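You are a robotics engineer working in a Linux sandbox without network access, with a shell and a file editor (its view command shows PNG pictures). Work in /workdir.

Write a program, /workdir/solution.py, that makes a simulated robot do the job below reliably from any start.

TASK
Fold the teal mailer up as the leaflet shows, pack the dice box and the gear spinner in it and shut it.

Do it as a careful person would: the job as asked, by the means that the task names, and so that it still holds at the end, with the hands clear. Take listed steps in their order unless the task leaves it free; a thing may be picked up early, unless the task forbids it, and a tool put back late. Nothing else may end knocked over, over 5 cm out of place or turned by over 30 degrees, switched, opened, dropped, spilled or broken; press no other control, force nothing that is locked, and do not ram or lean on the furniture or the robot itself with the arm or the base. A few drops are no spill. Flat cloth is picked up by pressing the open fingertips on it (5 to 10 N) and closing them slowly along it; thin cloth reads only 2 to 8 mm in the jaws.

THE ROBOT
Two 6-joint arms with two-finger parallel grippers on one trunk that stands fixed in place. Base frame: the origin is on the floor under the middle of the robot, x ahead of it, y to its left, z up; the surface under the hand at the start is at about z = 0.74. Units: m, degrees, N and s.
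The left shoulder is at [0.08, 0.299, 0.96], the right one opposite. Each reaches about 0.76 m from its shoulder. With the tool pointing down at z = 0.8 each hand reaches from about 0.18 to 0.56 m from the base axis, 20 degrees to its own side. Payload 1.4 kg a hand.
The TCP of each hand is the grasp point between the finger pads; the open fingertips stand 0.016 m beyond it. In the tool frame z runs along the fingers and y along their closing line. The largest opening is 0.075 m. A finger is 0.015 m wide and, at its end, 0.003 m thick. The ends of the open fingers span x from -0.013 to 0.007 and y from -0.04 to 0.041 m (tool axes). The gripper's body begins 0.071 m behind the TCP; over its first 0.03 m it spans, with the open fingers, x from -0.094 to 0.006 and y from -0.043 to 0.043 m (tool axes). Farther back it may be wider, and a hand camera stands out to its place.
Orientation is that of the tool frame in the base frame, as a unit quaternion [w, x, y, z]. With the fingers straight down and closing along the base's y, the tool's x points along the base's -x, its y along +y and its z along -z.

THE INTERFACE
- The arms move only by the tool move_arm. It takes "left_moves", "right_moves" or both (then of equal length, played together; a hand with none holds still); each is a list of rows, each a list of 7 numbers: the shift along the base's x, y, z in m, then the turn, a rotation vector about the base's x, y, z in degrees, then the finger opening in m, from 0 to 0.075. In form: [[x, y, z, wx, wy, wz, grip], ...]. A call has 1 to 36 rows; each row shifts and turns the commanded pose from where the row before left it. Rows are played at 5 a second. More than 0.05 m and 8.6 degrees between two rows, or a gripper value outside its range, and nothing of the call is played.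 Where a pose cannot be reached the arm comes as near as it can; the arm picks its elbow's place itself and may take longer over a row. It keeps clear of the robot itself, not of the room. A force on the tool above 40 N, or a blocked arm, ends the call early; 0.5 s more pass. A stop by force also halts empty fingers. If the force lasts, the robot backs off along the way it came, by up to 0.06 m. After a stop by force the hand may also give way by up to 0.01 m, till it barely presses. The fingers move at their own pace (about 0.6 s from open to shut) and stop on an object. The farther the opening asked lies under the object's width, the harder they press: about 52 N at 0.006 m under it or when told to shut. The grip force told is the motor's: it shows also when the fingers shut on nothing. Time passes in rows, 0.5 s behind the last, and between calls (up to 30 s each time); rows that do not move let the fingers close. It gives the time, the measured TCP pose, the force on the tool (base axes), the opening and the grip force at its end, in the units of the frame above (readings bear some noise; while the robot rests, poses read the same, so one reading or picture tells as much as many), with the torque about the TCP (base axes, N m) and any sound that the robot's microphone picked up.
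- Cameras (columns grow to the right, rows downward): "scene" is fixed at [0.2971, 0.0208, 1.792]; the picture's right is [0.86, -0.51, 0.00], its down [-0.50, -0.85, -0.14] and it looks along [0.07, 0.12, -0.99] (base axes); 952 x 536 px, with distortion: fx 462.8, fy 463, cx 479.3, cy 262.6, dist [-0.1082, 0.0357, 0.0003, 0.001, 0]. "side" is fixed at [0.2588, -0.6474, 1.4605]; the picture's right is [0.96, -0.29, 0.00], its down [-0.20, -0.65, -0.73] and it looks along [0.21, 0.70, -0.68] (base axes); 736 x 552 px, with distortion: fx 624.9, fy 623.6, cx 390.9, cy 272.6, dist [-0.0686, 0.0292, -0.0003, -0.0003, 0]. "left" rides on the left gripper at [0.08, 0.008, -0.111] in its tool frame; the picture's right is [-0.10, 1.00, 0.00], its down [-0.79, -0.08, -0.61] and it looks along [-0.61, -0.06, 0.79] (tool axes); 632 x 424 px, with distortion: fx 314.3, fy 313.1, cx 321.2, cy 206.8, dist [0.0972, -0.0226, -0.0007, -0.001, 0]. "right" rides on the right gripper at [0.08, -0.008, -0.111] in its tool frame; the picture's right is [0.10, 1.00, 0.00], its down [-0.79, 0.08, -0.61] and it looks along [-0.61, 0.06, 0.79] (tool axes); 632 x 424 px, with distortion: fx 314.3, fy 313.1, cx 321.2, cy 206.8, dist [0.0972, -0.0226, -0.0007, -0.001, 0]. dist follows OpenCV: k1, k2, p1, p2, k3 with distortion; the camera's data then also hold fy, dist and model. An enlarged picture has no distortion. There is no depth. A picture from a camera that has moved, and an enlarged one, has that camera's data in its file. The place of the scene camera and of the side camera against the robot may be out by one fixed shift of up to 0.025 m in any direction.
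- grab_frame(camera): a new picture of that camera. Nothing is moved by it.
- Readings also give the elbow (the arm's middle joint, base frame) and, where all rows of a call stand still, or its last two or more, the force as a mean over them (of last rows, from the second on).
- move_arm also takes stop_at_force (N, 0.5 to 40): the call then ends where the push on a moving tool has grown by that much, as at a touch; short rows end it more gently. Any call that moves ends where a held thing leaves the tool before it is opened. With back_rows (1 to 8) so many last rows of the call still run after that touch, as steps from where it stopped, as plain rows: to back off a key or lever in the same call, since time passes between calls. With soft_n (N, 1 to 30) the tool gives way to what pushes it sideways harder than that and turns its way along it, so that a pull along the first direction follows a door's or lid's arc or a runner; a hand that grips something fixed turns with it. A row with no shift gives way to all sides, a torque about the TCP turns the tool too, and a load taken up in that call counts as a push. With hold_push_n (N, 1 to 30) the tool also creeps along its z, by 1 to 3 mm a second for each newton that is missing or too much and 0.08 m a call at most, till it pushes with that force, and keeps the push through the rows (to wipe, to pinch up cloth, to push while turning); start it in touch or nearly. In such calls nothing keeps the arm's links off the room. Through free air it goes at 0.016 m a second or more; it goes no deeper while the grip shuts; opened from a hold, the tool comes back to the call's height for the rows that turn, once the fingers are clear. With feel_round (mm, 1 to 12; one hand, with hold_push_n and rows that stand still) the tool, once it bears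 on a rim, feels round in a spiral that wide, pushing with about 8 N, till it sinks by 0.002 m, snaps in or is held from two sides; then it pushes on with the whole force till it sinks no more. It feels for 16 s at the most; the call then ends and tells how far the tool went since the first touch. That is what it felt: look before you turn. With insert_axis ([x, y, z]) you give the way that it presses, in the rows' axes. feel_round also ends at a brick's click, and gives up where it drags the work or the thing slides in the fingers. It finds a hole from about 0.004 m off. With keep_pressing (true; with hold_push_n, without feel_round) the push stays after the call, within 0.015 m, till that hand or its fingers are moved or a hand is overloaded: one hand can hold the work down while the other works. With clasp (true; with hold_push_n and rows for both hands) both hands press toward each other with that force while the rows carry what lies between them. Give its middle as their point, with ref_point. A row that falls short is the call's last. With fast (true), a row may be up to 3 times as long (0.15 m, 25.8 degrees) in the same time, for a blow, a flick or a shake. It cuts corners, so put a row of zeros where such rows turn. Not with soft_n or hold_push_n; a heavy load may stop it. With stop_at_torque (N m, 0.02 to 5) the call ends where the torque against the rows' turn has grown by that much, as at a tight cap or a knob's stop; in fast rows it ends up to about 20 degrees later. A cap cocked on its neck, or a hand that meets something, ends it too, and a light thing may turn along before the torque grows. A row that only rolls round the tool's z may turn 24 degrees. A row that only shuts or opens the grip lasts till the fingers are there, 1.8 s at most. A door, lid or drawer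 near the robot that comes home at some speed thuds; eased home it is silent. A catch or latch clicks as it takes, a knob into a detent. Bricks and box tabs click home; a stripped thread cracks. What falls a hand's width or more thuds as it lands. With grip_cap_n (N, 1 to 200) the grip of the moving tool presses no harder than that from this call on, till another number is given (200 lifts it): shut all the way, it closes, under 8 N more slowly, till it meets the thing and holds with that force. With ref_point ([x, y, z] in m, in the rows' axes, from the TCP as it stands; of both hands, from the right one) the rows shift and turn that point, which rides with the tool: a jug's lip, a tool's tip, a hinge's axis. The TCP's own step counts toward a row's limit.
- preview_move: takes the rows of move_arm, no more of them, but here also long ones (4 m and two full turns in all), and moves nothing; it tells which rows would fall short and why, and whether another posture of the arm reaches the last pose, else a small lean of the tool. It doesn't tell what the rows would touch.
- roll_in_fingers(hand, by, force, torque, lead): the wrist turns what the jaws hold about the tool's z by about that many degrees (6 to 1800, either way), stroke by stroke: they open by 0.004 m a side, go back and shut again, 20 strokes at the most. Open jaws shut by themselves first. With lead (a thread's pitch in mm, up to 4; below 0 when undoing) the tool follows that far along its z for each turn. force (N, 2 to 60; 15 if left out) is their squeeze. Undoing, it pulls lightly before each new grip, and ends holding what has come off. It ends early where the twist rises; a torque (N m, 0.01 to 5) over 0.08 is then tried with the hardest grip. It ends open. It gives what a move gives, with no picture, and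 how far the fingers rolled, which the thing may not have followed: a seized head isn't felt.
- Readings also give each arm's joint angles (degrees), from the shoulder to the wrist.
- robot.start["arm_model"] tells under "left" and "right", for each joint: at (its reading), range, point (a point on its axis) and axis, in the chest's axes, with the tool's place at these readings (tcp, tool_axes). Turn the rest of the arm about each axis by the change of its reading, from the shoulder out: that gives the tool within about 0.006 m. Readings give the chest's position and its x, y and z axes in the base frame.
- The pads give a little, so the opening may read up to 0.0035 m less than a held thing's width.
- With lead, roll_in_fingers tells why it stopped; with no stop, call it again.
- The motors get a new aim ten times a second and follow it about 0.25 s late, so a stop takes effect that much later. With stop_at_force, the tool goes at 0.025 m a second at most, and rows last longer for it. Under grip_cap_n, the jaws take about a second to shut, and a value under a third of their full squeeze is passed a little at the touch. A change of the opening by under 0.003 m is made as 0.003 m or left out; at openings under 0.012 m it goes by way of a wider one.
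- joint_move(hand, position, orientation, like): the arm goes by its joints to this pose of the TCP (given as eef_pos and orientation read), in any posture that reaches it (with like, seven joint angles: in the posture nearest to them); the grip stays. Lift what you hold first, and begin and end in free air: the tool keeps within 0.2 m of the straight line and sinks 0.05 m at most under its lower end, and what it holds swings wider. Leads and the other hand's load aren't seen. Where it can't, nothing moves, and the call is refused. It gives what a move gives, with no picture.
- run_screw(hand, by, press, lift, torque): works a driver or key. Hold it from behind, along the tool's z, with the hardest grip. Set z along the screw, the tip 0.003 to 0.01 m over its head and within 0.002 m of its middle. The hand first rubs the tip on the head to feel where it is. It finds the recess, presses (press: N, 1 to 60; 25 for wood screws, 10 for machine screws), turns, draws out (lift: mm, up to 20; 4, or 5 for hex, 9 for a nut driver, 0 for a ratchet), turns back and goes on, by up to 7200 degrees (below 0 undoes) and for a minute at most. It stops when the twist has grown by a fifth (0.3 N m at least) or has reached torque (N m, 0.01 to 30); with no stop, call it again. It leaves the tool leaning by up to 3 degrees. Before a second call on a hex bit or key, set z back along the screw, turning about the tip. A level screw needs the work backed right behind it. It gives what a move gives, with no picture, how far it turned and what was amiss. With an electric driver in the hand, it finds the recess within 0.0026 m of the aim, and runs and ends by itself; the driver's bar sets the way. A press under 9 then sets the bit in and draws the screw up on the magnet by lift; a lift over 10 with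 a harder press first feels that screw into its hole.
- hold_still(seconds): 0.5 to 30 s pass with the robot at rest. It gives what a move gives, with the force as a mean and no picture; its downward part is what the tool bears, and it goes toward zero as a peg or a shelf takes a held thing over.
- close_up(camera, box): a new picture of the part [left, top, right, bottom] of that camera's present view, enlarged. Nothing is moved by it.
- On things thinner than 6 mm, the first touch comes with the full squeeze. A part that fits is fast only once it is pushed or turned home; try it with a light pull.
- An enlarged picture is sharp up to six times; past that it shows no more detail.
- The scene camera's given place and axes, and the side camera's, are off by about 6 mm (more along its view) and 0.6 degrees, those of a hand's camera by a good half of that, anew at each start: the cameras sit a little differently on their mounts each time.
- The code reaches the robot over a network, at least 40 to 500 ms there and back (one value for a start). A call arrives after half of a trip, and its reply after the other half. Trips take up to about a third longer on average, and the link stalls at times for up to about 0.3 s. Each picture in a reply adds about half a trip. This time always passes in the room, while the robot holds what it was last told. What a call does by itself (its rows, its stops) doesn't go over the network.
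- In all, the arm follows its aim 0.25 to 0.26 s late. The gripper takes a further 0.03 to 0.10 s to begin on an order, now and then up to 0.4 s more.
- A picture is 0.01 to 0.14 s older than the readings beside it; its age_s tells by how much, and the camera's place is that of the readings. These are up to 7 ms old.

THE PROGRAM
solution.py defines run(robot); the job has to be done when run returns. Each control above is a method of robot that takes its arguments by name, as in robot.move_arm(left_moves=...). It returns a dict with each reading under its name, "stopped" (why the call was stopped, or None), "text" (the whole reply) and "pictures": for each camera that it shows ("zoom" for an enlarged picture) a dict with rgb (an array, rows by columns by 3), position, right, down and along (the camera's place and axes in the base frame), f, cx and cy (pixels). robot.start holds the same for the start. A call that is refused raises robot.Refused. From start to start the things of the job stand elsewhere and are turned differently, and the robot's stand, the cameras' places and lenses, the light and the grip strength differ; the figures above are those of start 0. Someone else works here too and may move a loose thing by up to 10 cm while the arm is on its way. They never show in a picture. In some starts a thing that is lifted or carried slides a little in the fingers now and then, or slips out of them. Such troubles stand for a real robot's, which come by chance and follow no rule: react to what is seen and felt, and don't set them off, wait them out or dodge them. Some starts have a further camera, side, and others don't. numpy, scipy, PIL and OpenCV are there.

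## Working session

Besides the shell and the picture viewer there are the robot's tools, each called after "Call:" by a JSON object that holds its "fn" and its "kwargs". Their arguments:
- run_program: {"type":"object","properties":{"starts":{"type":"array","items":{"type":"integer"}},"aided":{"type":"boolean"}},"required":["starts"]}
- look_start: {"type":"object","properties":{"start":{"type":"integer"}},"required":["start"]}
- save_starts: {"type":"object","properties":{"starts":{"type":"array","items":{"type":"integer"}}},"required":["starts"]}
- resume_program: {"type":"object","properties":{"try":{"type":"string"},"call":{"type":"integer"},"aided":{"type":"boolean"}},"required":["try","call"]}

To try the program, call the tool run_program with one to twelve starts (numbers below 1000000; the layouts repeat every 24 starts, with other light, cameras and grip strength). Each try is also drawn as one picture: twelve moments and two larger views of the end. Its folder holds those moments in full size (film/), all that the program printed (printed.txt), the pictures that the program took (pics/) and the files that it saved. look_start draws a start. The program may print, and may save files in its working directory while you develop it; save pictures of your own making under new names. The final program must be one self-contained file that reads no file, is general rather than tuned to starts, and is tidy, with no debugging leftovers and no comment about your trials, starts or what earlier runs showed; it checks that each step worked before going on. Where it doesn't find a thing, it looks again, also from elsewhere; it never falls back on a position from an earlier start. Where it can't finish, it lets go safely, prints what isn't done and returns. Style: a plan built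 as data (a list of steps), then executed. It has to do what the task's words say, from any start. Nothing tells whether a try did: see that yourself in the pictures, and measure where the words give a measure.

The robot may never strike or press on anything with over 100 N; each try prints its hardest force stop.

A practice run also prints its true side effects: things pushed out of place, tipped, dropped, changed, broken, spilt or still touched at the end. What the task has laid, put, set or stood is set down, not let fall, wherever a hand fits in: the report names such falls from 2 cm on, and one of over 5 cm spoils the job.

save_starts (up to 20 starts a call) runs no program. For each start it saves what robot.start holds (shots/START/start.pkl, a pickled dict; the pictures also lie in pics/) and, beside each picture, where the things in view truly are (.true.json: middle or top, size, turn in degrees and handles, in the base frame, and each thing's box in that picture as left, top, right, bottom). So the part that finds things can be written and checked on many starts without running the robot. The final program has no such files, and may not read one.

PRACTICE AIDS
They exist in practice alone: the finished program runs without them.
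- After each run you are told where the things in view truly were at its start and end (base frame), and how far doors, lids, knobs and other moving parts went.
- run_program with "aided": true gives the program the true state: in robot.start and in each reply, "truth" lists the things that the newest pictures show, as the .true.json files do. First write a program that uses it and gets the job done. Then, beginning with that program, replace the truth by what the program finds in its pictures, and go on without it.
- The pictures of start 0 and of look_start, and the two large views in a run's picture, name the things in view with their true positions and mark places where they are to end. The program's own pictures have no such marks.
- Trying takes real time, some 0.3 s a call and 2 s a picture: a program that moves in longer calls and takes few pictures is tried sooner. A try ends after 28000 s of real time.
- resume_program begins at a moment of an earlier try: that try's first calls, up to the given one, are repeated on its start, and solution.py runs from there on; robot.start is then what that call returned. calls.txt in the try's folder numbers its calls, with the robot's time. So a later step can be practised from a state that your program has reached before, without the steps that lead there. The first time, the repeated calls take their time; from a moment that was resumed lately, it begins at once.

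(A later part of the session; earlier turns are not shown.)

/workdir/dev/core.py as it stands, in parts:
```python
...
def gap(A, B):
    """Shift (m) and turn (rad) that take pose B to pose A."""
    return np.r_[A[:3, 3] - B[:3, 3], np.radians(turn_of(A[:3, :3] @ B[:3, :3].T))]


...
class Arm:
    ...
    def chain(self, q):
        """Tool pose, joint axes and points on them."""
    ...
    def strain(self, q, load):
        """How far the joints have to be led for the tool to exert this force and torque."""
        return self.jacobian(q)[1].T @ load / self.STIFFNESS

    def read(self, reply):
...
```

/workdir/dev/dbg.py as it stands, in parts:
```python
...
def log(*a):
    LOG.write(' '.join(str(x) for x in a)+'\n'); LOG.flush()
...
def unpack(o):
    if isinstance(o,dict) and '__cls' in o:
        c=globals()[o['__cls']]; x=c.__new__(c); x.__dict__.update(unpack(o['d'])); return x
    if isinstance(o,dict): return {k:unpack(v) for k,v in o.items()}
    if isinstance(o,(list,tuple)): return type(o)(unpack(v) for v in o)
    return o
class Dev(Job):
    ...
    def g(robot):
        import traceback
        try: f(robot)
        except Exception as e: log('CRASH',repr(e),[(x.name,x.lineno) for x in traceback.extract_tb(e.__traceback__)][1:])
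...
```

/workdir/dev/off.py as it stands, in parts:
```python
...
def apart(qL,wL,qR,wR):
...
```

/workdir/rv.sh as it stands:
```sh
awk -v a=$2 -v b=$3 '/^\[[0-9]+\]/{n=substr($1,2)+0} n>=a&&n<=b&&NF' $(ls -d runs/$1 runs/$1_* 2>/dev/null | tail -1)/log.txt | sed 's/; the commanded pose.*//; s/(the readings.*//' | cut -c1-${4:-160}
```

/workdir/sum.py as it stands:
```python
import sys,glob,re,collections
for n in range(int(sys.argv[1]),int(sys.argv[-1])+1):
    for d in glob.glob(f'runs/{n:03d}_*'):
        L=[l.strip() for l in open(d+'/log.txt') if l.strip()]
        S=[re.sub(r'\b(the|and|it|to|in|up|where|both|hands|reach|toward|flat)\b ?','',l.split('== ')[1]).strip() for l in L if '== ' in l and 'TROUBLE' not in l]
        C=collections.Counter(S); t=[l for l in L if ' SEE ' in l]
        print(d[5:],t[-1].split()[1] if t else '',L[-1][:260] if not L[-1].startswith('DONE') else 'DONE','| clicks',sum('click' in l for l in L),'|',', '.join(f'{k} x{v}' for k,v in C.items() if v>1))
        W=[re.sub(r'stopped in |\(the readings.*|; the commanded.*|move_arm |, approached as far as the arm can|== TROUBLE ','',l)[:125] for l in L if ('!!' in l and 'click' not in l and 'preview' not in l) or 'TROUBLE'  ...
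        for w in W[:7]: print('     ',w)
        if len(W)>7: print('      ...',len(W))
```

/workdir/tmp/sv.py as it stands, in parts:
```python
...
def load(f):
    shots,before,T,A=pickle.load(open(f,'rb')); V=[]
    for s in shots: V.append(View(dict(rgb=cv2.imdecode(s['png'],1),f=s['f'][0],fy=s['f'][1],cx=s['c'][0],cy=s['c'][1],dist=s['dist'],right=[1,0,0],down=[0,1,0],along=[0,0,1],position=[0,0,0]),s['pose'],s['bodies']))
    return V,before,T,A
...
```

Call:
{"fn": "run_program", "kwargs": {"starts": [17,19,20,21,22,23], "aided": true}}

```text
start 17: the program ran to its end; ended at 386 s after 266 calls; force stops 0; side effects: none; picture: runs/069_start17/film.png
truly, at the start (base frame, m): teal mailer middle [0.516, -0.051, 0.741], turned 23.0 degrees; dice box middle [0.625, -0.344, 0.749], turned -138.0 degrees; teal mailer inside top [0.514, -0.047, 0.743], turned 23.0 degrees; gear spinner middle [0.529, 0.267, 0.748], turned 42.0 degrees; teal mailer left inner wall middle [0.349, -0.12, 0.741], turned to -0.0 degrees (shut 90.0, open 0.0); teal mailer left wall top middle [0.379, -0.107, 0.741], turned to -0.0 degrees (shut 90.0, open 0.0); teal mailer left outer wall middle [0.41, -0.094, 0.741], turned to -0.0 degrees (shut 90.0, open 0.0); teal mailer left front ear middle [0.452, -0.164, 0.741], turned to -0.0 degrees (shut 90.0, open 0.0); teal mailer left back ear middle [0.39, -0.016, 0.741], turned to 0.0 degrees (shut 90.0, open 0.0); teal mailer front wall middle [0.547, -0.126, 0.741], turned to 0.0 degrees (shut 90.0, open 0.0); teal mailer back wall middle [0.484, 0.025, 0.741], turned to -0.0 degrees (shut 90.0, open 0.0); teal mailer left lid wing middle [0.366, 0.063, 0.741], turned to 0.0 degrees (shut 90.0, open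 0.0); teal mailer lid middle [0.453, 0.099, 0.741], turned to -0.0 degrees (shut 90.0, open 0.0); teal mailer right front ear middle [0.641, -0.086, 0.741], turned to -0.0 degrees (shut 90.0, open 0.0); teal mailer right outer wall middle [0.621, -0.007, 0.741], turned to -0.0 degrees (shut 90.0, open 0.0); teal mailer right back ear middle [0.579, 0.063, 0.741], turned to 0.0 degrees (shut 90.0, open 0.0)
truly, at the end (base frame, m): teal mailer middle [0.495, -0.056, 0.741], turned -96.0 degrees; dice box middle [0.42, -0.464, 0.749], turned 180.0 degrees; teal mailer inside top [0.499, -0.056, 0.743], turned -96.0 degrees; gear spinner middle [0.432, 0.451, 0.748], turned 45.0 degrees; teal mailer right lid wing middle [0.578, -0.159, 0.844], turned to 0.1 degrees (shut 90.0, open 0.0); teal mailer right front ear middle [0.404, -0.149, 0.746], turned to 0.1 degrees (shut 90.0, open 0.0); teal mailer right inner wall middle [0.476, -0.235, 0.742], turned to 0.0 degrees (shut 90.0, open 0.0); teal mailer right wall top middle [0.479, -0.203, 0.742], turned to 0.3 degrees (shut 90.0, open 0.0); teal mailer right outer wall middle [0.483, -0.169, 0.742], turned to 0.0 degrees (shut 90.0, open 0.0); teal mailer right back ear middle [0.544, -0.164, 0.769], turned to -0.9 degrees (shut 90.0, open 0.0); teal mailer tuck flap middle [0.623, -0.069, 0.911], turned to 0.1 degrees (shut 90.0, open 0.0); teal mailer left front ear middle [0.425, 0.055, 0.746], turned to 0.5 degrees (shut 90.0, open 0.0); teal mailer left inner wall middle [0.513, 0.124, 0.742], turned to -0.0 degrees (shut 90.0, open 0.0); teal mailer lid middle [0.587, -0.065, 0.844], turned to -10.4 degrees (shut 90.0, open 0.0); teal mailer front wall middle [0.414, -0.047, 0.746], turned to 9.3 degrees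 (shut 90.0, open 0.0); teal mailer left wall top middle [0.51, 0.092, 0.742], turned to 0.1 degrees (shut 90.0, open 0.0)
truly, parts that move: teal mailer left inner wall turns from 90 (shut) to 0 (open) degrees: -0 at the start, -0 to -0 on the way, -0 at the end; teal mailer left wall top turns from 90 (shut) to 0 (open) degrees: -0 at the start, -0 to 0.1 on the way, 0.1 at the end; teal mailer left outer wall turns from 90 (shut) to 0 (open) degrees: -0 at the start, -0 to 0.7 on the way, 0 at the end; teal mailer left front ear turns from 90 (shut) to 0 (open) degrees: -0 at the start, -0 to 0.5 on the way, 0.5 at the end; teal mailer left back ear turns from 90 (shut) to 0 (open) degrees: 0 at the start, -6.8 to 0.1 on the way, -0.9 at the end; teal mailer front wall turns from 90 (shut) to 0 (open) degrees: 0 at the start, 0 to 32.8 on the way, 9.3 at the end; teal mailer back wall turns from 90 (shut) to 0 (open) degrees: -0 at the start, -0 to 139.5 on the way, 72.4 at the end; teal mailer left lid wing turns from 90 (shut) to 0 (open) degrees: 0 at the start, -0.9 to 32.9 on the way, 6.6 at the end

start 19: the program ran to its end; ended at 1221 s after 651 calls; force stops 4, the hardest at 48 N; side effects: none; picture: runs/069_start19/film.png
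truly, at the start (base frame, m): teal mailer middle [0.512, -0.184, 0.741], turned 66.0 degrees; dice box middle [0.615, -0.467, 0.749], turned -5.0 degrees; teal mailer inside top [0.509, -0.183, 0.743], turned 66.0 degrees; gear spinner middle [0.413, 0.067, 0.748], turned -147.0 degrees; teal mailer left inner wall middle [0.437, -0.349, 0.741], turned to -0.0 degrees (shut 90.0, open 0.0); teal mailer left wall top middle [0.451, -0.319, 0.741], turned to -0.0 degrees (shut 90.0, open 0.0)
truly, at the end (base frame, m): teal mailer middle [0.448, -0.03, 0.741], turned -93.0 degrees; dice box middle [0.451, -0.05, 0.752], turned -3.0 degrees; teal mailer inside top [0.452, -0.03, 0.743], turned -93.0 degrees; gear spinner middle [0.461, 0.001, 0.751], turned -145.0 degrees; teal mailer right wall top middle [0.443, -0.11, 0.802], turned to 94.7 degrees (shut 90.0, open 0.0); teal mailer right front ear middle [0.414, -0.108, 0.771], turned to 89.5 degrees (shut 90.0, open 0.0); teal mailer left wall top middle [0.453, 0.05, 0.802], turned to 93.6 degrees (shut 90.0, open 0.0); teal mailer right outer wall middle [0.443, -0.113, 0.772], turned to 89.6 degrees (shut 90.0, open 0.0); teal mailer right lid wing middle [0.445, -0.098, 0.778], turned to 99.5 degrees (shut 90.0, open 0.0); teal mailer right inner wall middle [0.443, -0.106, 0.772], turned to 84.6 degrees (shut 90.0, open 0.0); teal mailer right back ear middle [0.472, -0.112, 0.77], turned to 89.5 degrees (shut 90.0, open 0.0); teal mailer left front ear middle [0.423, 0.052, 0.771], turned to 89.4 degrees (shut 90.0, open 0.0); teal mailer left outer wall middle [0.453, 0.053, 0.772], turned to 89.6 degrees (shut 90.0, open 0.0); teal mailer left inner wall middle [0.452, 0.046, 0.772], turned to 85.7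 degrees (shut 90.0, open 0.0); teal mailer left lid wing middle [0.453, 0.038, 0.778], turned to 99.6 degrees (shut 90.0, open 0.0); teal mailer lid middle [0.448, -0.03, 0.8], turned to 91.5 degrees (shut 90.0, open 0.0)
truly, parts that move: teal mailer left inner wall turns from 90 (shut) to 0 (open) degrees: -0 at the start, -0 to 108.5 on the way, 85.7 at the end; teal mailer left wall top turns from 90 (shut) to 0 (open) degrees: -0 at the start, -2.2 to 98.4 on the way, 93.6 at the end; teal mailer left back ear turns from 90 (shut) to 0 (open) degrees: 0 at the start, -0.2 to 158.9 on the way, 89.5 at the end; teal mailer left outer wall turns from 90 (shut) to 0 (open) degrees: -0 at the start, -0.1 to 90.6 on the way, 89.6 at the end; teal mailer left lid wing turns from 90 (shut) to 0 (open) degrees: 0 at the start, -0.1 to 172 on the way, 99.6 at the end; teal mailer left front ear turns from 90 (shut) to 0 (open) degrees: -0 at the start, -16.7 to 160.2 on the way, 89.4 at the end; teal mailer back wall turns from 90 (shut) to 0 (open) degrees: -0 at the start, -0.1 to 134.3 on the way, 91.2 at the end; teal mailer lid turns from 90 (shut) to 0 (open) degrees: -0 at the start, -42.4 to 91.5 on the way, 91.5 at the end

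start 20: the program ran to its end; ended at 344 s after 222 calls; force stops 0; side effects: none; picture: runs/069_start20/film.png
truly, at the start (base frame, m): teal mailer middle [0.337, -0.017, 0.741], turned -85.0 degrees; dice box middle [0.276, -0.355, 0.749], turned 45.0 degrees; teal mailer inside top [0.341, -0.016, 0.743], turned -85.0 degrees; gear spinner middle [0.428, 0.367, 0.748], turned 6.0 degrees; teal mailer right inner wall middle [0.351, -0.197, 0.741], turned to -0.0 degrees (shut 90.0, open 0.0); teal mailer right wall top middle [0.349, -0.164, 0.741], turned to -0.0 degrees (shut 90.0, open 0.0); teal mailer right outer wall middle [0.346, -0.13, 0.741], turned to -0.0 degrees (shut 90.0, open 0.0); teal mailer right front ear middle [0.265, -0.125, 0.741], turned to -0.0 degrees (shut 90.0, open 0.0); teal mailer right back ear middle [0.425, -0.112, 0.741], turned to 0.0 degrees (shut 90.0, open 0.0); teal mailer right lid wing middle [0.506, -0.098, 0.741], turned to 0.0 degrees (shut 90.0, open 0.0); teal mailer front wall middle [0.255, -0.023, 0.741], turned to 0.0 degrees (shut 90.0, open 0.0); teal mailer back wall middle [0.419, -0.01, 0.741], turned to -0.0 degrees (shut 90.0, open 0.0); teal mailer lid middle [0.499, -0.004, 0.741], turned to -0.0 degrees (shut 90.0, open 0.0); teal mailer left front ear middle [0.248, 0.079, 0.741], turned to -0.0 degrees (shut 90.0, open 0.0); teal mailer left outer wall middle [0.328, 0.097, 0.741], turned to -0.0 degrees (shut 90.0, open 0.0); teal mailer left back ear middle [0.409, 0.092, 0.741], turned to 0.0 degrees (shut 90.0, open 0.0)
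truly, at the end (base frame, m): teal mailer middle [0.478, -0.065, 0.741], turned -97.0 degrees; dice box middle [0.412, -0.471, 0.749], turned -2.0 degrees; teal mailer inside top [0.482, -0.065, 0.743], turned -97.0 degrees; gear spinner middle [0.435, 0.442, 0.748], turned -5.0 degrees; teal mailer right lid wing middle [0.56, -0.17, 0.843], turned to 0.0 degrees (shut 90.0, open 0.0); teal mailer right front ear middle [0.386, -0.157, 0.746], turned to 0.1 degrees (shut 90.0, open 0.0); teal mailer right inner wall middle [0.456, -0.244, 0.742], turned to 0.0 degrees (shut 90.0, open 0.0); teal mailer right wall top middle [0.46, -0.212, 0.742], turned to 0.2 degrees (shut 90.0, open 0.0); teal mailer right outer wall middle [0.464, -0.178, 0.742], turned to 0.0 degrees (shut 90.0, open 0.0); teal mailer right back ear middle [0.526, -0.174, 0.769], turned to -1.0 degrees (shut 90.0, open 0.0); teal mailer tuck flap middle [0.608, -0.081, 0.911], turned to 0.1 degrees (shut 90.0, open 0.0); teal mailer lid middle [0.571, -0.076, 0.843], turned to -10.2 degrees (shut 90.0, open 0.0); teal mailer left inner wall middle [0.5, 0.115, 0.742], turned to -0.0 degrees (shut 90.0, open 0.0); teal mailer left front ear middle [0.411, 0.047, 0.746], turned to 0.9 degrees (shut 90.0, open 0.0); teal mailer front wall middle [0.397, -0.055, 0.746], turned to 8.3 degrees (shut 90.0, open 0.0); teal mailer left wall top middle [0.496, 0.082, 0.742], turned to 0.1 degrees (shut 90.0, open 0.0)
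truly, parts that move: teal mailer right inner wall turns from 90 (shut) to 0 (open) degrees: -0 at the start, -0 to -0 on the way, 0 at the end; teal mailer right wall top turns from 90 (shut) to 0 (open) degrees: -0 at the start, -0 to 0.2 on the way, 0.2 at the end; teal mailer right outer wall turns from 90 (shut) to 0 (open) degrees: -0 at the start, -0 to 0.4 on the way, 0 at the end; teal mailer right front ear turns from 90 (shut) to 0 (open) degrees: -0 at the start, -0 to 0.1 on the way, 0.1 at the end; teal mailer right back ear turns from 90 (shut) to 0 (open) degrees: 0 at the start, -1 to 0 on the way, -1 at the end; teal mailer right lid wing turns from 90 (shut) to 0 (open) degrees: 0 at the start, 0 to 0 on the way, 0 at the end; teal mailer front wall turns from 90 (shut) to 0 (open) degrees: 0 at the start, 0 to 8.3 on the way, 8.3 at the end; teal mailer back wall turns from 90 (shut) to 0 (open) degrees: -0 at the start, -0 to 139.2 on the way, 71.8 at the end

start 21: the program ran to its end; ended at 1116 s after 546 calls; force stops 0; side effects: none; picture: runs/069_start21/film.png
truly, at the start (base frame, m): teal mailer middle [0.399, 0.108, 0.741], turned -150.0 degrees; dice box middle [0.374, -0.306, 0.749], turned 127.0 degrees; teal mailer inside top [0.401, 0.105, 0.743], turned -150.0 degrees; gear spinner middle [0.504, 0.314, 0.748], turned 175.0 degrees; teal mailer right inner wall middle [0.243, 0.017, 0.741], turned to -0.0 degrees (shut 90.0, open 0.0); teal mailer right back ear middle [0.352, -0.013, 0.741], turned to 0.0 degrees (shut 90.0, open 0.0); teal mailer right wall top middle [0.272, 0.033, 0.741], turned to -0.0 degrees (shut 90.0, open 0.0); teal mailer right lid wing middle [0.4, -0.08, 0.741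], turned to 0.0 degrees (shut 90.0, open 0.0); teal mailer right outer wall middle [0.301, 0.05, 0.741], turned to -0.0 degrees (shut 90.0, open 0.0); teal mailer back wall middle [0.441, 0.037, 0.741], turned to -0.0 degrees (shut 90.0, open 0.0); teal mailer right front ear middle [0.27, 0.126, 0.741], turned to -0.0 degrees (shut 90.0, open 0.0); teal mailer lid middle [0.482, -0.032, 0.741], turned to -0.0 degrees (shut 90.0, open 0.0); teal mailer tuck flap middle [0.52, -0.098, 0.741], turned to -0.0 degrees (shut 90.0, open 0.0); teal mailer front wall middle [0.358, 0.179, 0.741], turned to 0.0 degrees (shut 90.0, open 0.0); teal mailer left lid wing middle [0.563, 0.016, 0.741], turned to 0.0 degrees (shut 90.0, open 0.0); teal mailer left back ear middle [0.529, 0.091, 0.741], turned to 0.0 degrees (shut 90.0, open 0.0)
truly, at the end (base frame, m): teal mailer middle [0.423, 0.0, 0.741], turned -85.0 degrees; dice box middle [0.431, -0.026, 0.752], turned -177.0 degrees; teal mailer inside top [0.427, 0.0, 0.743], turned -85.0 degrees; gear spinner middle [0.429, 0.023, 0.751], turned 155.0 degrees; teal mailer right wall top middle [0.43, -0.08, 0.802], turned to 94.7 degrees (shut 90.0, open 0.0); teal mailer left wall top middle [0.416, 0.08, 0.802], turned to 93.3 degrees (shut 90.0, open 0.0); teal mailer right front ear middle [0.401, -0.082, 0.771], turned to 89.5 degrees (shut 90.0, open 0.0); teal mailer right outer wall middle [0.431, -0.083, 0.772], turned to 89.6 degrees (shut 90.0, open 0.0); teal mailer right lid wing middle [0.431, -0.067, 0.778], turned to 100.7 degrees (shut 90.0, open 0.0); teal mailer right inner wall middle [0.43, -0.076, 0.772], turned to 84.6 degrees (shut 90.0, open 0.0); teal mailer right back ear middle [0.459, -0.077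, 0.77], turned to 89.5 degrees (shut 90.0, open 0.0); teal mailer left front ear middle [0.387, 0.077, 0.771], turned to 89.5 degrees (shut 90.0, open 0.0); teal mailer left outer wall middle [0.416, 0.083, 0.772], turned to 89.6 degrees (shut 90.0, open 0.0); teal mailer left inner wall middle [0.417, 0.076, 0.772], turned to 86.0 degrees (shut 90.0, open 0.0); teal mailer left lid wing middle [0.419, 0.068, 0.778], turned to 100.2 degrees (shut 90.0, open 0.0); teal mailer left back ear middle [0.445, 0.082, 0.77], turned to 89.5 degrees (shut 90.0, open 0.0)
truly, parts that move: teal mailer right inner wall turns from 90 (shut) to 0 (open) degrees: -0 at the start, -0 to 104.9 on the way, 84.6 at the end; teal mailer right back ear turns from 90 (shut) to 0 (open) degrees: 0 at the start, 0 to 159.9 on the way, 89.5 at the end; teal mailer right wall top turns from 90 (shut) to 0 (open) degrees: -0 at the start, -0.8 to 96.5 on the way, 94.7 at the end; teal mailer right lid wing turns from 90 (shut) to 0 (open) degrees: 0 at the start, 0 to 172 on the way, 100.7 at the end; teal mailer right outer wall turns from 90 (shut) to 0 (open) degrees: -0 at the start, -0.1 to 100.7 on the way, 89.6 at the end; teal mailer back wall turns from 90 (shut) to 0 (open) degrees: -0 at the start, -0 to 126.4 on the way, 91.2 at the end; teal mailer right front ear turns from 90 (shut) to 0 (open) degrees: -0 at the start, -17.4 to 161.9 on the way, 89.5 at the end; teal mailer lid turns from 90 (shut) to 0 (open) degrees: -0 at the start, -41.7 to 91.5 on the way, 91.5 at the end

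start 22: the program ran to its end; ended at 337 s after 222 calls; force stops 1, the hardest at 40 N; side effects: none; picture: runs/069_start22/film.png
truly, at the start (base frame, m): teal mailer middle [0.38, 0.037, 0.741], turned -85.0 degrees; dice box middle [0.351, -0.26, 0.749], turned 95.0 degrees; teal mailer inside top [0.384, 0.037, 0.743], turned -85.0 degrees; gear spinner middle [0.537, 0.261, 0.748], turned 26.0 degrees; teal mailer right inner wall middle [0.397, -0.143, 0.741], turned to -0.0 degrees (shut 90.0, open 0.0); teal mailer right wall top middle [0.394, -0.11, 0.741], turned to -0.0 degrees (shut 90.0, open 0.0); teal mailer right outer wall middle [0.391, -0.076, 0.741], turned to -0.0 degrees (shut 90.0, open 0.0); teal mailer right front ear middle [0.309, -0.072, 0.741], turned to -0.0 degrees (shut 90.0, open 0.0); teal mailer right back ear middle [0.47, -0.058, 0.741], turned to 0.0 degrees (shut 90.0, open 0.0); teal mailer front wall middle [0.299, 0.03, 0.741], turned to 0.0 degrees (shut 90.0, open 0.0); teal mailer right lid wing middle [0.551, -0.042, 0.741], turned to 0.0 degrees (shut 90.0, open 0.0); teal mailer back wall middle [0.462, 0.045, 0.741], turned to -0.0 degrees (shut 90.0, open 0.0); teal mailer lid middle [0.542, 0.052, 0.741], turned to -0.0 degrees (shut 90.0, open 0.0); teal mailer left inner wall middle [0.364, 0.217, 0.741], turned to -0.0 degrees (shut 90.0, open 0.0); teal mailer left front ear middle [0.291, 0.132, 0.741], turned to -0.0 degrees (shut 90.0, open 0.0); teal mailer left outer wall middle [0.37, 0.151, 0.741], turned to -0.0 degrees (shut 90.0, open 0.0)
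truly, at the end (base frame, m): teal mailer middle [0.49, -0.057, 0.741], turned -98.0 degrees; dice box middle [0.413, -0.463, 0.749], turned -2.0 degrees; teal mailer inside top [0.494, -0.058, 0.743], turned -98.0 degrees; gear spinner middle [0.425, 0.447, 0.748], turned 29.0 degrees; teal mailer right lid wing middle [0.571, -0.163, 0.843], turned to 0.0 degrees (shut 90.0, open 0.0); teal mailer right front ear middle [0.397, -0.148, 0.746], turned to 0.3 degrees (shut 90.0, open 0.0); teal mailer right inner wall middle [0.466, -0.237, 0.742], turned to -0.0 degrees (shut 90.0, open 0.0); teal mailer right wall top middle [0.47, -0.204, 0.742], turned to 0.1 degrees (shut 90.0, open 0.0); teal mailer right outer wall middle [0.475, -0.17, 0.742], turned to 0.0 degrees (shut 90.0, open 0.0); teal mailer right back ear middle [0.537, -0.167, 0.769], turned to -1.2 degrees (shut 90.0, open 0.0); teal mailer tuck flap middle [0.619, -0.075, 0.911], turned to 0.1 degrees (shut 90.0, open 0.0); teal mailer left front ear middle [0.424, 0.055, 0.746], turned to 0.9 degrees (shut 90.0, open 0.0); teal mailer lid middle [0.584, -0.07, 0.843], turned to -9.3 degrees (shut 90.0, open 0.0); teal mailer left inner wall middle [0.514, 0.122, 0.742], turned to 0.0 degrees (shut 90.0, open 0.0); teal mailer front wall middle [0.409, -0.047, 0.746], turned to 8.8 degrees (shut 90.0, open 0.0); teal mailer left wall top middle [0.509, 0.089, 0.742], turned to 0.1 degrees (shut 90.0, open 0.0)
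truly, parts that move: teal mailer right inner wall turns from 90 (shut) to 0 (open) degrees: -0 at the start, -0 to -0 on the way, -0 at the end; teal mailer right wall top turns from 90 (shut) to 0 (open) degrees: -0 at the start, -0 to 0.1 on the way, 0.1 at the end; teal mailer right outer wall turns from 90 (shut) to 0 (open) degrees: -0 at the start, -0 to 0.6 on the way, 0 at the end; teal mailer right front ear turns from 90 (shut) to 0 (open) degrees: -0 at the start, -0 to 0.3 on the way, 0.3 at the end; teal mailer right back ear turns from 90 (shut) to 0 (open) degrees: 0 at the start, -1.2 to 0 on the way, -1.2 at the end; teal mailer front wall turns from 90 (shut) to 0 (open) degrees: 0 at the start, 0 to 32.9 on the way, 8.8 at the end; teal mailer right lid wing turns from 90 (shut) to 0 (open) degrees: 0 at the start, 0 to 0 on the way, 0 at the end; teal mailer back wall turns from 90 (shut) to 0 (open) degrees: -0 at the start, -0 to 137 on the way, 71.1 at the end

start 23: the program ran to its end; ended at 377 s after 276 calls; force stops 0; side effects: none; picture: runs/069_start23/film.png
truly, at the start (base frame, m): teal mailer middle [0.541, 0.095, 0.741], turned 103.0 degrees; dice box middle [0.408, -0.22, 0.749], turned -172.0 degrees; teal mailer inside top [0.537, 0.094, 0.743], turned 103.0 degrees; gear spinner middle [0.481, 0.411, 0.748], turned -167.0 degrees; teal mailer tuck flap middle [0.308, 0.041, 0.741], turned to -0.0 degrees (shut 90.0, open 0.0); teal mailer left lid wing middle [0.404, -0.034, 0.741], turned to 0.0 degrees (shut 90.0, open 0.0); teal mailer lid middle [0.383, 0.058, 0.741], turned to -0.0 degrees (shut 90.0, open 0.0); teal mailer left back ear middle [0.486, -0.023, 0.741], turned to 0.0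 degrees (shut 90.0, open 0.0); teal mailer right lid wing middle [0.361, 0.15, 0.741], turned to 0.0 degrees (shut 90.0, open 0.0); teal mailer back wall middle [0.461, 0.076, 0.741], turned to -0.0 degrees (shut 90.0, open 0.0); teal mailer right back ear middle [0.439, 0.176, 0.741], turned to 0.0 degrees (shut 90.0, open 0.0); teal mailer left outer wall middle [0.567, -0.016, 0.741], turned to -0.0 degrees (shut 90.0, open 0.0); teal mailer left wall top middle [0.575, -0.049, 0.741], turned to -0.0 degrees (shut 90.0, open 0.0); teal mailer left inner wall middle [0.582, -0.081, 0.741], turned to -0.0 degrees (shut 90.0, open 0.0); teal mailer right outer wall middle [0.515, 0.206, 0.741], turned to -0.0 degrees (shut 90.0, open 0.0); teal mailer right inner wall middle [0.5, 0.271, 0.741], turned to -0.0 degrees (shut 90.0, open 0.0)
truly, at the end (base frame, m): teal mailer middle [0.396, -0.05, 0.741], turned -119.0 degrees; dice box middle [0.431, -0.45, 0.749], turned -179.0 degrees; teal mailer inside top [0.4, -0.052, 0.743], turned -119.0 degrees; gear spinner middle [0.431, 0.461, 0.748], turned 179.0 degrees; teal mailer right lid wing middle [0.475, -0.202, 0.804], turned to 10.3 degrees (shut 90.0, open 0.0); teal mailer right back ear middle [0.412, -0.177, 0.757], turned to 0.1 degrees (shut 90.0, open 0.0); teal mailer right inner wall middle [0.307, -0.207, 0.742], turned to -0.0 degrees (shut 90.0, open 0.0); teal mailer tuck flap middle [0.58, -0.154, 0.84], turned to 0.2 degrees (shut 90.0, open 0.0); teal mailer right wall top middle [0.323, -0.179, 0.742], turned to 0.0 degrees (shut 90.0, open 0.0); teal mailer lid middle [0.523, -0.122, 0.8], turned to -0.5 degrees (shut 90.0, open 0.0); teal mailer right outer wall middle [0.34, -0.149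, 0.742], turned to 0.0 degrees (shut 90.0, open 0.0); teal mailer back wall middle [0.463, -0.088, 0.758], turned to 32.1 degrees (shut 90.0, open 0.0); teal mailer right front ear middle [0.275, -0.099, 0.742], turned to 0.5 degrees (shut 90.0, open 0.0); teal mailer left front ear middle [0.376, 0.079, 0.742], turned to 0.5 degrees (shut 90.0, open 0.0); teal mailer left inner wall middle [0.485, 0.107, 0.742], turned to 0.0 degrees (shut 90.0, open 0.0); teal mailer left wall top middle [0.469, 0.079, 0.742], turned to -0.0 degrees (shut 90.0, open 0.0)
truly, parts that move: teal mailer tuck flap turns from 90 (shut) to 0 (open) degrees: -0 at the start, -0 to 0.2 on the way, 0.2 at the end; teal mailer left lid wing turns from 90 (shut) to 0 (open) degrees: 0 at the start, 0 to 0.1 on the way, 0.1 at the end; teal mailer lid turns from 90 (shut) to 0 (open) degrees: -0 at the start, -3.5 to 2.7 on the way, -0.5 at the end; teal mailer left back ear turns from 90 (shut) to 0 (open) degrees: 0 at the start, 0 to 0.1 on the way, 0.1 at the end; teal mailer right lid wing turns from 90 (shut) to 0 (open) degrees: 0 at the start, 0 to 22.6 on the way, 10.3 at the end; teal mailer back wall turns from 90 (shut) to 0 (open) degrees: -0 at the start, -0 to 50.7 on the way, 32.1 at the end; teal mailer right back ear turns from 90 (shut) to 0 (open) degrees: 0 at the start, 0 to 0.1 on the way, 0.1 at the end; teal mailer left outer wall turns from 90 (shut) to 0 (open) degrees: -0 at the start, -0 to 0.9 on the way, 0 at the end
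```

```bash
cd /workdir; python3 sum.py 69; sh rv.sh 069_start20 185 230 200; sh rv.sh 069_start23 225 280 200
```

```text
069_start19 1220s DONE | clicks 2 | turn mailer x8, slide mailer clear of table's edge x2, tip right wall x2, tip left wall x2, shut lid x2, open half shut lid again x3
      !! 206 row 6 (left hand): the force on the tool passed its limit at 40 N 
      [206] row 6 (left hand): the force on the tool passed its limit at 40 N 
      !! 578 row 15 (left hand): the force on the tool passed its limit at 40 N 
      [579] row 15 (left hand): the force on the tool passed its limit at 40 N 
      !! 592 row 15 (left hand): the force on the tool passed its limit at 40 N 
      [593] row 15 (left hand): the force on the tool passed its limit at 40 N 
      !! 606 row 16 (left hand): the force on the tool passed its limit at 48 N 
      ... 8
069_start20 344s FAILED fold the front wall up | clicks 0 | turn mailer x2, fold front wall x3
      !! 183 row 7 (left hand): the arm was blocked (hand on something outside)
      [184] row 7 (left hand): the arm was blocked (hand on something outside)
      !! 197 row 7 (left hand): the arm was blocked (hand on something outside)
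      [198] row 7 (left hand): the arm was blocked (hand on something outside)
      !! 211 row 7 (left hand): the arm was blocked (hand on something outside)
      [212] row 7 (left hand): the arm was blocked (hand on something outside)
069_start23 377s FAILED fold the back wall up | clicks 0 | turn mailer x11, fold back wall x3
      !! 217 row 4 (left hand): the arm was blocked
      [218] row 4 (left hand): the arm was blocked
      [253] the right hand has missed the card
      [268] the right hand has missed the card
069_start21 1114s DONE | clicks 2 | turn mailer x3, tip front wall x2, tip right wall x2
      !! 216  right hand out of reach: row 12 (row 12: the arm would meet the other arm; short by 0.006 m and 6.0 degrees)
      [429] 855s dice box moved 20.4 0.1 grasp 180 -30:  | d0,-2,0
069_start17 386s FAILED fold the front wall up | clicks 0 | turn mailer x7, fold front wall x3
      !! 227 row 6 (left hand): the arm was blocked (hand on something outside)
      [228] row 6 (left hand): the arm was blocked (hand on something outside)
      !! 241 row 6 (left hand): the arm was blocked (hand on something outside)
      [242] row 6 (left hand): the arm was blocked (hand on something outside)
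      !! 255 row 6 (left hand): the arm was blocked (hand on something outside)
      [256] row 6 (left hand): the arm was blocked (hand on something outside)
069_start22 337s FAILED fold the front wall up | clicks 0 | fold back wall x2, fold front wall x3
      !! 132 row 3 (right hand): the force on the tool passed its limit at 40 N 
      [133] row 3 (right hand): the force on the tool passed its limit at 40 N 
      !! 183 row 6 (left hand): the arm was blocked (hand on something outside)
      [184] row 6 (left hand): the arm was blocked (hand on something outside)
      !! 197 row 6 (left hand): the arm was blocked (hand on something outside)
      [198] row 6 (left hand): the arm was blocked (hand on something outside)
      !! 211 row 6 (left hand): the arm was blocked (hand on something outside)
      ... 8
[194] 286s SEE 474,-47,-95 
[194] == fold the front wall up
   !! 197 move_arm stopped in row 7 (left hand): the arm was blocked (hand on something outside)
[198] == TROUBLE stopped in row 7 (left hand): the arm was blocked (hand on something outside)
[208] 314s SEE 477,-49,-95 
[208] == fold the front wall up
   !! 211 move_arm stopped in row 7 (left hand): the arm was blocked (hand on something outside)
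[212] == TROUBLE stopped in row 7 (left hand): the arm was blocked (hand on something outside)
[222] 344s SEE 475,-50,-95 
FAILED fold the front wall up
[228] 293s SEE 418,20,-122 back=36 rw=10
[228] == turn the flat mailer toward the hands
[237] 310s SEE 377,-59,-119 back=32
[237] == turn the flat mailer toward the hands
[246] 322s SEE 381,-52,-120 ERR(2.2,1.0,-0.3) 
[246] == fold the back wall up
[251] 333s table at -1.6: rw=10 back=31 lid=-0 | d2,0,0 R(130,181,12) F(1,-2,4) w30 L(-2,-29,10) F(1,1,14) w55
[252] 335s under [ 92.3 169.6   0.2]:  | d2,0,0 R(86,168,14) F(3,1,2) w30
[253] == TROUBLE the right hand has missed the card
[261] 348s SEE 382,-54,-120 ERR(3.2,1.9,-0.2) 
[261] == fold the back wall up
[266] 362s table at -1.7:  | d3,-2,0 R(131,182,12) F(-1,-2,5) w30
[267] 364s under [ 93.1 170.3  -0.1]:  | d3,-2,0 R(87,168,14) F(2,3,0) w30
[268] == TROUBLE the right hand has missed the card
[276] 377s SEE 382,-54,-120 ERR(2.0,1.1,-0.3) 
FAILED fold the back wall up
```

```bash
cd /workdir; sed -n 194,199p runs/069_start20/calls.txt | cut -c1-420; echo; sh rv.sh 069_start23 205 228 200; sed -n 215,218p runs/069_start23/calls.txt | cut -c1-300; echo; sh rv.sh 069_start19 545 640 170
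```

```text
194 286.1 s close_up
195 296.3 s move_arm
196 300.1 s move_arm
197 302.9 s move_arm
198 303.7 s move_arm
199 305.7 s move_arm

[205] 250s SEE 381,-50,-121 rw=15
[205] == fold the back wall up
[210] 262s table at -1.2: rw=15 | d2,0,0 R(131,182,12) F(0,1,4) w30 L(-2,-32,8) F(0,3,13) w55
[211] 264s under [ 91.  167.7   0.4]: rw=18 | d2,0,0 R(85,166,14) F(1,5,-1) w30
[212] 267s shut: rw=23 lid=3 back=4 | d2,0,0[(1, 0)] R(88,165,13) F(-1,-2,0) w2
[213] 272s half: rw=6 front=1 lid=-4 back=51 | d2,-1,-1[(1, 1)] R(90,124,91) F(0,2,-2) w2
[215] 278s carried: lid=2 back=45 | d3,-3,0[(7, 4)] R(89,121,94) F(1,-2,0) w2 L(159,-41,129) F(1,-2,0) w55
   !! 217 move_arm stopped in row 4 (left hand): the arm was blocked
[218] == TROUBLE stopped in row 4 (left hand): the arm was blocked
[228] 293s SEE 418,20,-122 back=36 rw=10
[228] == turn the flat mailer toward the hands
215 278.3 s move_arm
216 280.7 s move_arm
217 282.5 s move_arm
218 283.3 s move_arm

[545] 1006s gripped: rt=94 tuck=13 lid=-7 lw=100 | d1,2,0 L(16,63,193) F(-1,1,3) w2
[547] 1015s twisted: tuck=113 lid=-42 back=85 | d1,2,0[(1, 0)] L(17,97,142) F(-1,-1,3) w2
[548] 1020s tuck: back=89 lid=-17 | d1,2,0[(1, 0)]
[553] 1026s SEE 427,9,-90 ERR(-1.6,3.2,0.3) lid=-17 tuck=65 lt=94(-5) li=86(+6) rt=93(-5) ri=87(+5)
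[553] == shut the lid
[555] 1034s side pressed: rt=95 ri=84 tuck=65 | d3,1,0 R(77,-27,65) F(-2,-1,13) w30
[557] 1038s above:  | d3,1,0 L(-2,85,182) F(2,5,2) w36
[558] 1039s lid-6: tuck=74 lid=-10 back=91 | d3,1,0 L(0,64,180) F(-1,0,1) w39
[559] 1040s lid6: tuck=84 lid=3 | d3,1,0 L(-2,37,168) F(2,4,2) w36
[560] 1042s lid18: tuck=90 lid=17 | d3,1,0 L(-2,11,154) F(1,2,2) w29
[561] 1043s lid30: tuck=97 lid=26 | d3,1,0 L(-3,-2,142) F(1,3,4) w29
[562] 1044s lid42: tuck=109 lid=31 | d3,1,0 L(-3,-7,127) F(-1,1,5) w33
[563] 1045s lid50: tuck=116 lid=45 | d3,1,0 L(-2,-17,113) F(1,0,4) w30
[564] 1046s lid59: lid=56 | d3,1,0 L(-2,-25,100) F(0,-1,4) w30
[565] 1048s lid67: rw=103 lid=63 | d3,1,0 L(-2,-28,90) F(-1,-4,5) w31
[566] 1049s lid70: tuck=107 rw=111 lid=68 | d3,1,0 L(-2,-33,83) F(1,-2,4) w34
[567] 1053s lid71: rw=100 | d3,1,0[(1, 0)]
[568] 1055s press3: tuck=99 lid=79 | d1,-4,0[(1, 0)] L(2,-54,72) F(-1,0,2) w59
[569] 1055s press5: tuck=88 lid=92 | d-4,-11,0 L(7,-63,57) F(1,1,4) w59
[570] 1056s press8:  | d-4,-11,0
[571] 1059s closed:  | d-3,-8,1
[575] 1061s SEE 418,15,-90 ERR(-0.7,2.1,0.2) lid=92(+9) tuck=88 lt=94(-5) li=86(+6) rt=95(-7) ri=84(+8)
[575] == open the half shut lid again
[577] 1083s side pressed:  | d2,1,0
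   !! 578 move_arm stopped in row 15 (left hand): the force on the tool passed its limit at 40 N 
[579] == TROUBLE stopped in row 15 (left hand): the force on the tool passed its limit at 40 N 
[589] 1098s SEE 422,12,-87 lid=92(+11) lt=94(-5) li=86(+6) rt=95(-7) ri=84(+8)
[589] == open the half shut lid again
[591] 1107s side pressed:  | d2,1,0
   !! 592 move_arm stopped in row 15 (left hand): the force on the tool passed its limit at 40 N 
[593] == TROUBLE stopped in row 15 (left hand): the force on the tool passed its limit at 40 N 
[603] 1123s SEE 428,9,-83 ERR(-1.1,2.3,0.1) lid=92(+14) tuck=88(-12) lt=94(-5) li=86(+6) rt=95(-7) ri=84(+8)
[603] == open the half shut lid again
[605] 1136s side pressed:  | d2,1,0[(1, 0)]
   !! 606 move_arm stopped in row 16 (left hand): the force on the tool passed its limit at 48 N 
[607] == TROUBLE stopped in row 16 (left hand): the force on the tool passed its limit at 48 N 
[617] 1152s SEE 433,4,-81 tuck=88(-4) lt=94(-5) li=86(+6) rt=95(-7) ri=84(+8)
[617] == shut the lid
[619] 1162s side pressed:  | d1,1,0[(1, 0)]
[621] 1166s above:  | d1,1,0[(1, 0)] L(-4,-34,52) F(0,0,1) w66
[622] 1168s lid100:  | d9,12,-8[(1, 0)] L(-5,-31,42) F(-1,-2,4) w55
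[623] 1172s lid6:  | d16,21,-15[(1, 0)] L(4,22,156) F(-2,-2,-1) w36
[624] 1173s lid18:  | d16,21,-15[(1, 0)] L(6,-1,138) F(2,2,0) w29
[625] 1174s lid30:  | d16,21,-14[(1, 0)] L(8,-14,119) F(1,3,1) w29
[626] 1175s lid42:  | d16,21,-14[(1, 0)] L(8,-17,104) F(1,2,1) w33
[627] 1176s lid50:  | d16,21,-14[(1, 0)] L(10,-21,92) F(1,1,0) w30
[628] 1178s lid59:  | d16,21,-14[(1, 0)] L(10,-25,81) F(0,1,1) w30
[629] 1179s lid67:  | d16,21,-14[(1, 0)] L(11,-31,71) F(1,1,1) w33
[630] 1180s lid70:  | d16,21,-14[(1, 0)] L(13,-43,57) F(0,1,3) w33
[631] 1183s lid71:  | d20,19,-14[(1, 0)]
[632] 1185s press3:  | d19,11,-11[(1, 0)] L(10,-64,57) F(0,-1,0) w60
[633] 1186s press5:  | d19,11,-11
[634] 1186s press8:  | d22,14,-10 L(4,-63,54) F(-3,-3,14) w60
[635] 1190s closed:  | d26,18,-11
[639] 1192s SEE 453,-17,-92 ERR(-2.0,2.4,0.2) lid=92(-5) lt=94(-5) li=86(+6) ro=90(+3) rt=95(-7) ri=85(+7)
[639] == press the lid home
```

View /workdir/runs/069_start20/film.png

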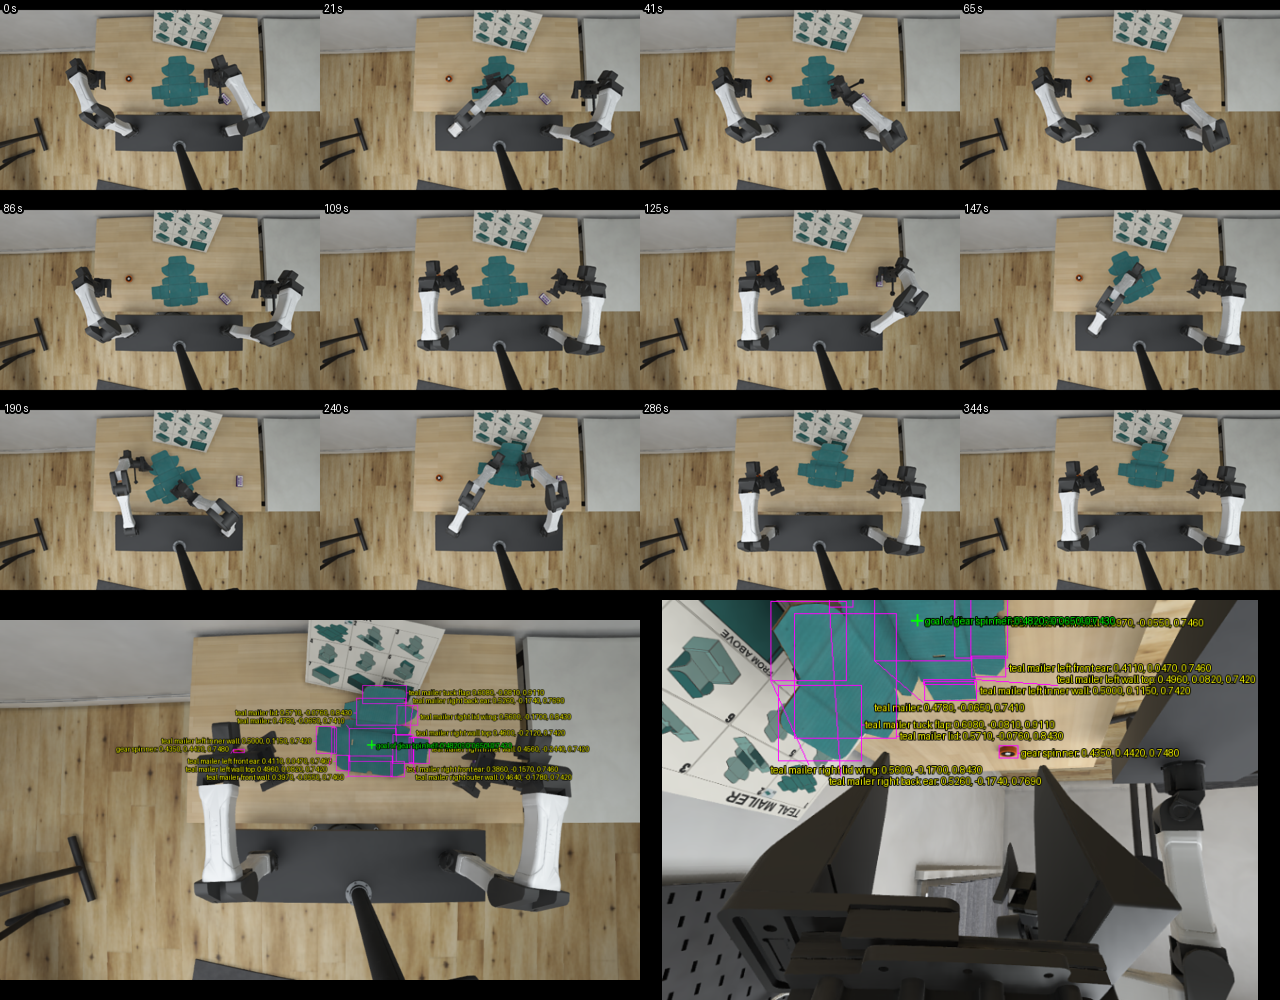

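```bash
cd /workdir; cat > tmp/lead.py <<'E'
exec(open('/workdir/dev/off.py').read())
import glob,re,pickle
rows=[]
for d in sorted(glob.glob('runs/06[89]_*')+glob.glob('runs/06[24]_*')):
    txt=open(d+'/log.txt').read(); bl={int(n):(h,w) for n,h,w in re.findall(r'!! (\d+) move_arm stopped in row \d+ \((\w+) hand\): the arm was blocked(.*?)(?: \(the r|;|\n)',txt)}
    st={int(n) for n in re.findall(r'!! (\d+) move_arm stopped',txt)}
    for f in glob.glob(d+'/ck/*.pkl'):
        n=int(f.split('/')[-1][:-4]); S=pickle.load(open(f,'rb'))[2]
        for h,a in S['arms'].items():
            a=a['d']
            if np.abs(a['load']).max()<10: continue
            A=unpack(S['arms'][h]); qc=A.goal+A.push+A.strain(A.goal,A.load); g=gap(A.aim,A.chain(A.goal)[0])
            tag='BLOCK'+bl[n][1][:12] if n in bl and bl[n][0]==h else 'stop' if n in st else ''
            rows.append((np.linalg.norm(g[:3])*1000,np.degrees(np.linalg.norm(g[3:])),np.degrees(qc-A.goal).round(0),np.linalg.norm(A.load[:3]),d[5:],n,h[0],tag))
rows.sort(key=lambda r:-r[0]); seen=set()
for i,r in enumerate(rows):
    k=(r[4],round(r[0]),r[7])
    if (i<60 or r[7].startswith('BLOCK')) and k not in seen: seen.add(k); print(f'{r[0]:.0f}mm {r[1]:.0f}deg',r[2],f'{r[3]:.0f}N',*r[4:])
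E
python3 tmp/lead.py 2>&1 | tail -45
```

```text
Traceback (most recent call last):
  File "/workdir/tmp/lead.py", line 12, in <module>
    A=unpack(S['arms'][h]); qc=A.goal+A.push+A.strain(A.goal,A.load); g=gap(A.aim,A.chain(A.goal)[0])
      ^^^^^^
NameError: name 'unpack' is not defined. Did you mean: 'pack'?
```

```bash
cd /workdir; sed -i 's/A=unpack(S\[.arms.\]\[h\]);/A=Arm.__new__(Arm); A.__dict__.update(a);/' tmp/lead.py; python3 tmp/lead.py 2>&1 | tail -45
```

```text
151mm 25deg [ 1.  9.  5. 10.  8.  1.] 20N 069_start22 211 l BLOCK (hand on so
151mm 25deg [ 1.  9.  5. 10.  7.  1.] 20N 069_start20 211 l BLOCK (hand on so
150mm 25deg [ 1.  9.  5. 10.  8.  1.] 20N 069_start20 183 l BLOCK (hand on so
145mm 24deg [ 1.  8.  5. 10.  7.  1.] 20N 069_start17 255 l BLOCK (hand on so
144mm 24deg [ 1.  8.  5. 10.  7.  1.] 20N 069_start17 241 l BLOCK (hand on so
143mm 24deg [1. 9. 5. 9. 7. 1.] 20N 069_start21 206 l 
143mm 24deg [ 1.  8.  5. 10.  7.  1.] 20N 069_start19 245 l 
136mm 24deg [1. 8. 5. 9. 8. 1.] 20N 068_start20 206 l 
135mm 24deg [ 1.  8.  5. 10.  8.  1.] 20N 068_start20 185 l BLOCK (hand on so
107mm 20deg [ 0.  5.  3. 12.  1.  0.] 15N 069_start23 217 l BLOCK
```

```bash
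cd /workdir; cat >> tmp/lead.py <<'E'
print(np.percentile([r[0] for r in rows if not r[7]],[50,80,90,95]).round())
seen=set()
for r in rows:
    k=(round(r[3]),r[6],round(r[0]/12))
    if k not in seen and r[0]>85 and not r[7]: seen.add(k); print(f'{r[0]:.0f}mm {r[1]:.0f}deg',r[2],f'{r[3]:.0f}N',*r[4:])
for n in (216,217,218):
    S=pickle.load(open(f'runs/069_start23/ck/{n}.pkl','rb'))[2]; a=S['arms']['left']['d']; b=S['arms']['right']['d']
    print(n,np.degrees(a['q']).round(0),np.degrees(a['goal']).round(0),a['force'],a['reading'][:3,3],apart(a['q'],a['width'],b['q'],b['width']))
print(np.degrees(a['limits']).round())
E
python3 tmp/lead.py 2>&1 | tail -n +11; grep -h "blocked" runs/0[456]*/log.txt | grep '!!' | sed 's/.*hand): //' | cut -c1-70 | sort | uniq -c; grep "217" runs/069_start23/log.txt | head -2
```

```text
[ 83.  92. 101. 109.]
143mm 24deg [1. 9. 5. 9. 7. 1.] 20N 069_start21 206 l 
136mm 24deg [1. 8. 5. 9. 8. 1.] 20N 068_start20 206 l 
126mm 23deg [0. 7. 5. 9. 8. 1.] 20N 068_start15 206 l 
119mm 23deg [ 0.  5.  4. 13.  1.  3.] 14N 062_start8 520 l 
110mm 22deg [ 0.  5.  4. 12.  1.  3.] 14N 062_start12 565 l 
109mm 20deg [ 0.  5.  3. 11.  1. -0.] 15N 069_start22 149 r 
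108mm 20deg [ 0.  5.  3. 12.  1.  0.] 15N 069_start23 268 l 
106mm 18deg [ 0.  7.  4.  8. -0. -1.] 19N 069_start20 135 l 
106mm 19deg [-0.  6.  4.  8. -0. -2.] 19N 069_start21 142 r 
102mm 19deg [ 0.  5.  3. 11.  2. -0.] 15N 062_start7 164 l 
102mm 18deg [ 0.  6.  4.  8. -1. -1.] 19N 062_start8 143 l 
101mm 18deg [ 0.  6.  4.  7. -2. -1.] 19N 062_start10 150 r 
101mm 18deg [ 0.  4.  3. 11.  2.  0.] 15N 064_start15 169 r 
90mm 17deg [-0.  4.  3. 10. -3. -1.] 13N 069_start21 505 r 
90mm 17deg [-0.  4.  3. 10. -3. -1.] 13N 069_start21 489 r 
89mm 15deg [0. 5. 3. 5. 7. 0.] 15N 062_start12 206 l 
89mm 17deg [-0.  4.  3.  9. -4. -0.] 13N 062_start9 442 l 
88mm 15deg [ 0.  5.  3.  6.  5. -0.] 15N 068_start17 245 r 
88mm 15deg [ 0.  6.  3.  6. -0. -1.] 19N 064_start18 163 r 
216 [ 34.  31. 128. -23.  79. -13.] [ 34.  31. 128. -23.  79. -14.] [-0.1 -1.   1.4] [0.411 0.039 0.777] (99, '')
217 [ 34.  33. 128. -26.  79. -14.] [ 34.  33. 128. -24.  79. -14.] [0.2 0.  0.7] [0.414 0.035 0.773] (99, '')
218 [ 34.  33. 128. -25.  79. -14.] [ 34.  33. 128. -26.  79. -14.] [-1.   0.1  1. ] [0.411 0.037 0.77 ] (99, '')
[[-148.  173.]
 [ -88.  118.]
 [   2.  175.]
 [ -88.   88.]
 [   2.  178.]
 [-118.  118.]]
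     12 the arm was blocked (hand on something outside); the commanded pose is
      1 the arm was blocked; the commanded pose is now the measured one
   !! 217 move_arm stopped in row 4 (left hand): the arm was blocked; the commanded pose is now the measured one stopped in row 4 (left hand): the arm was blocked; the commanded pose is now the measured one
```

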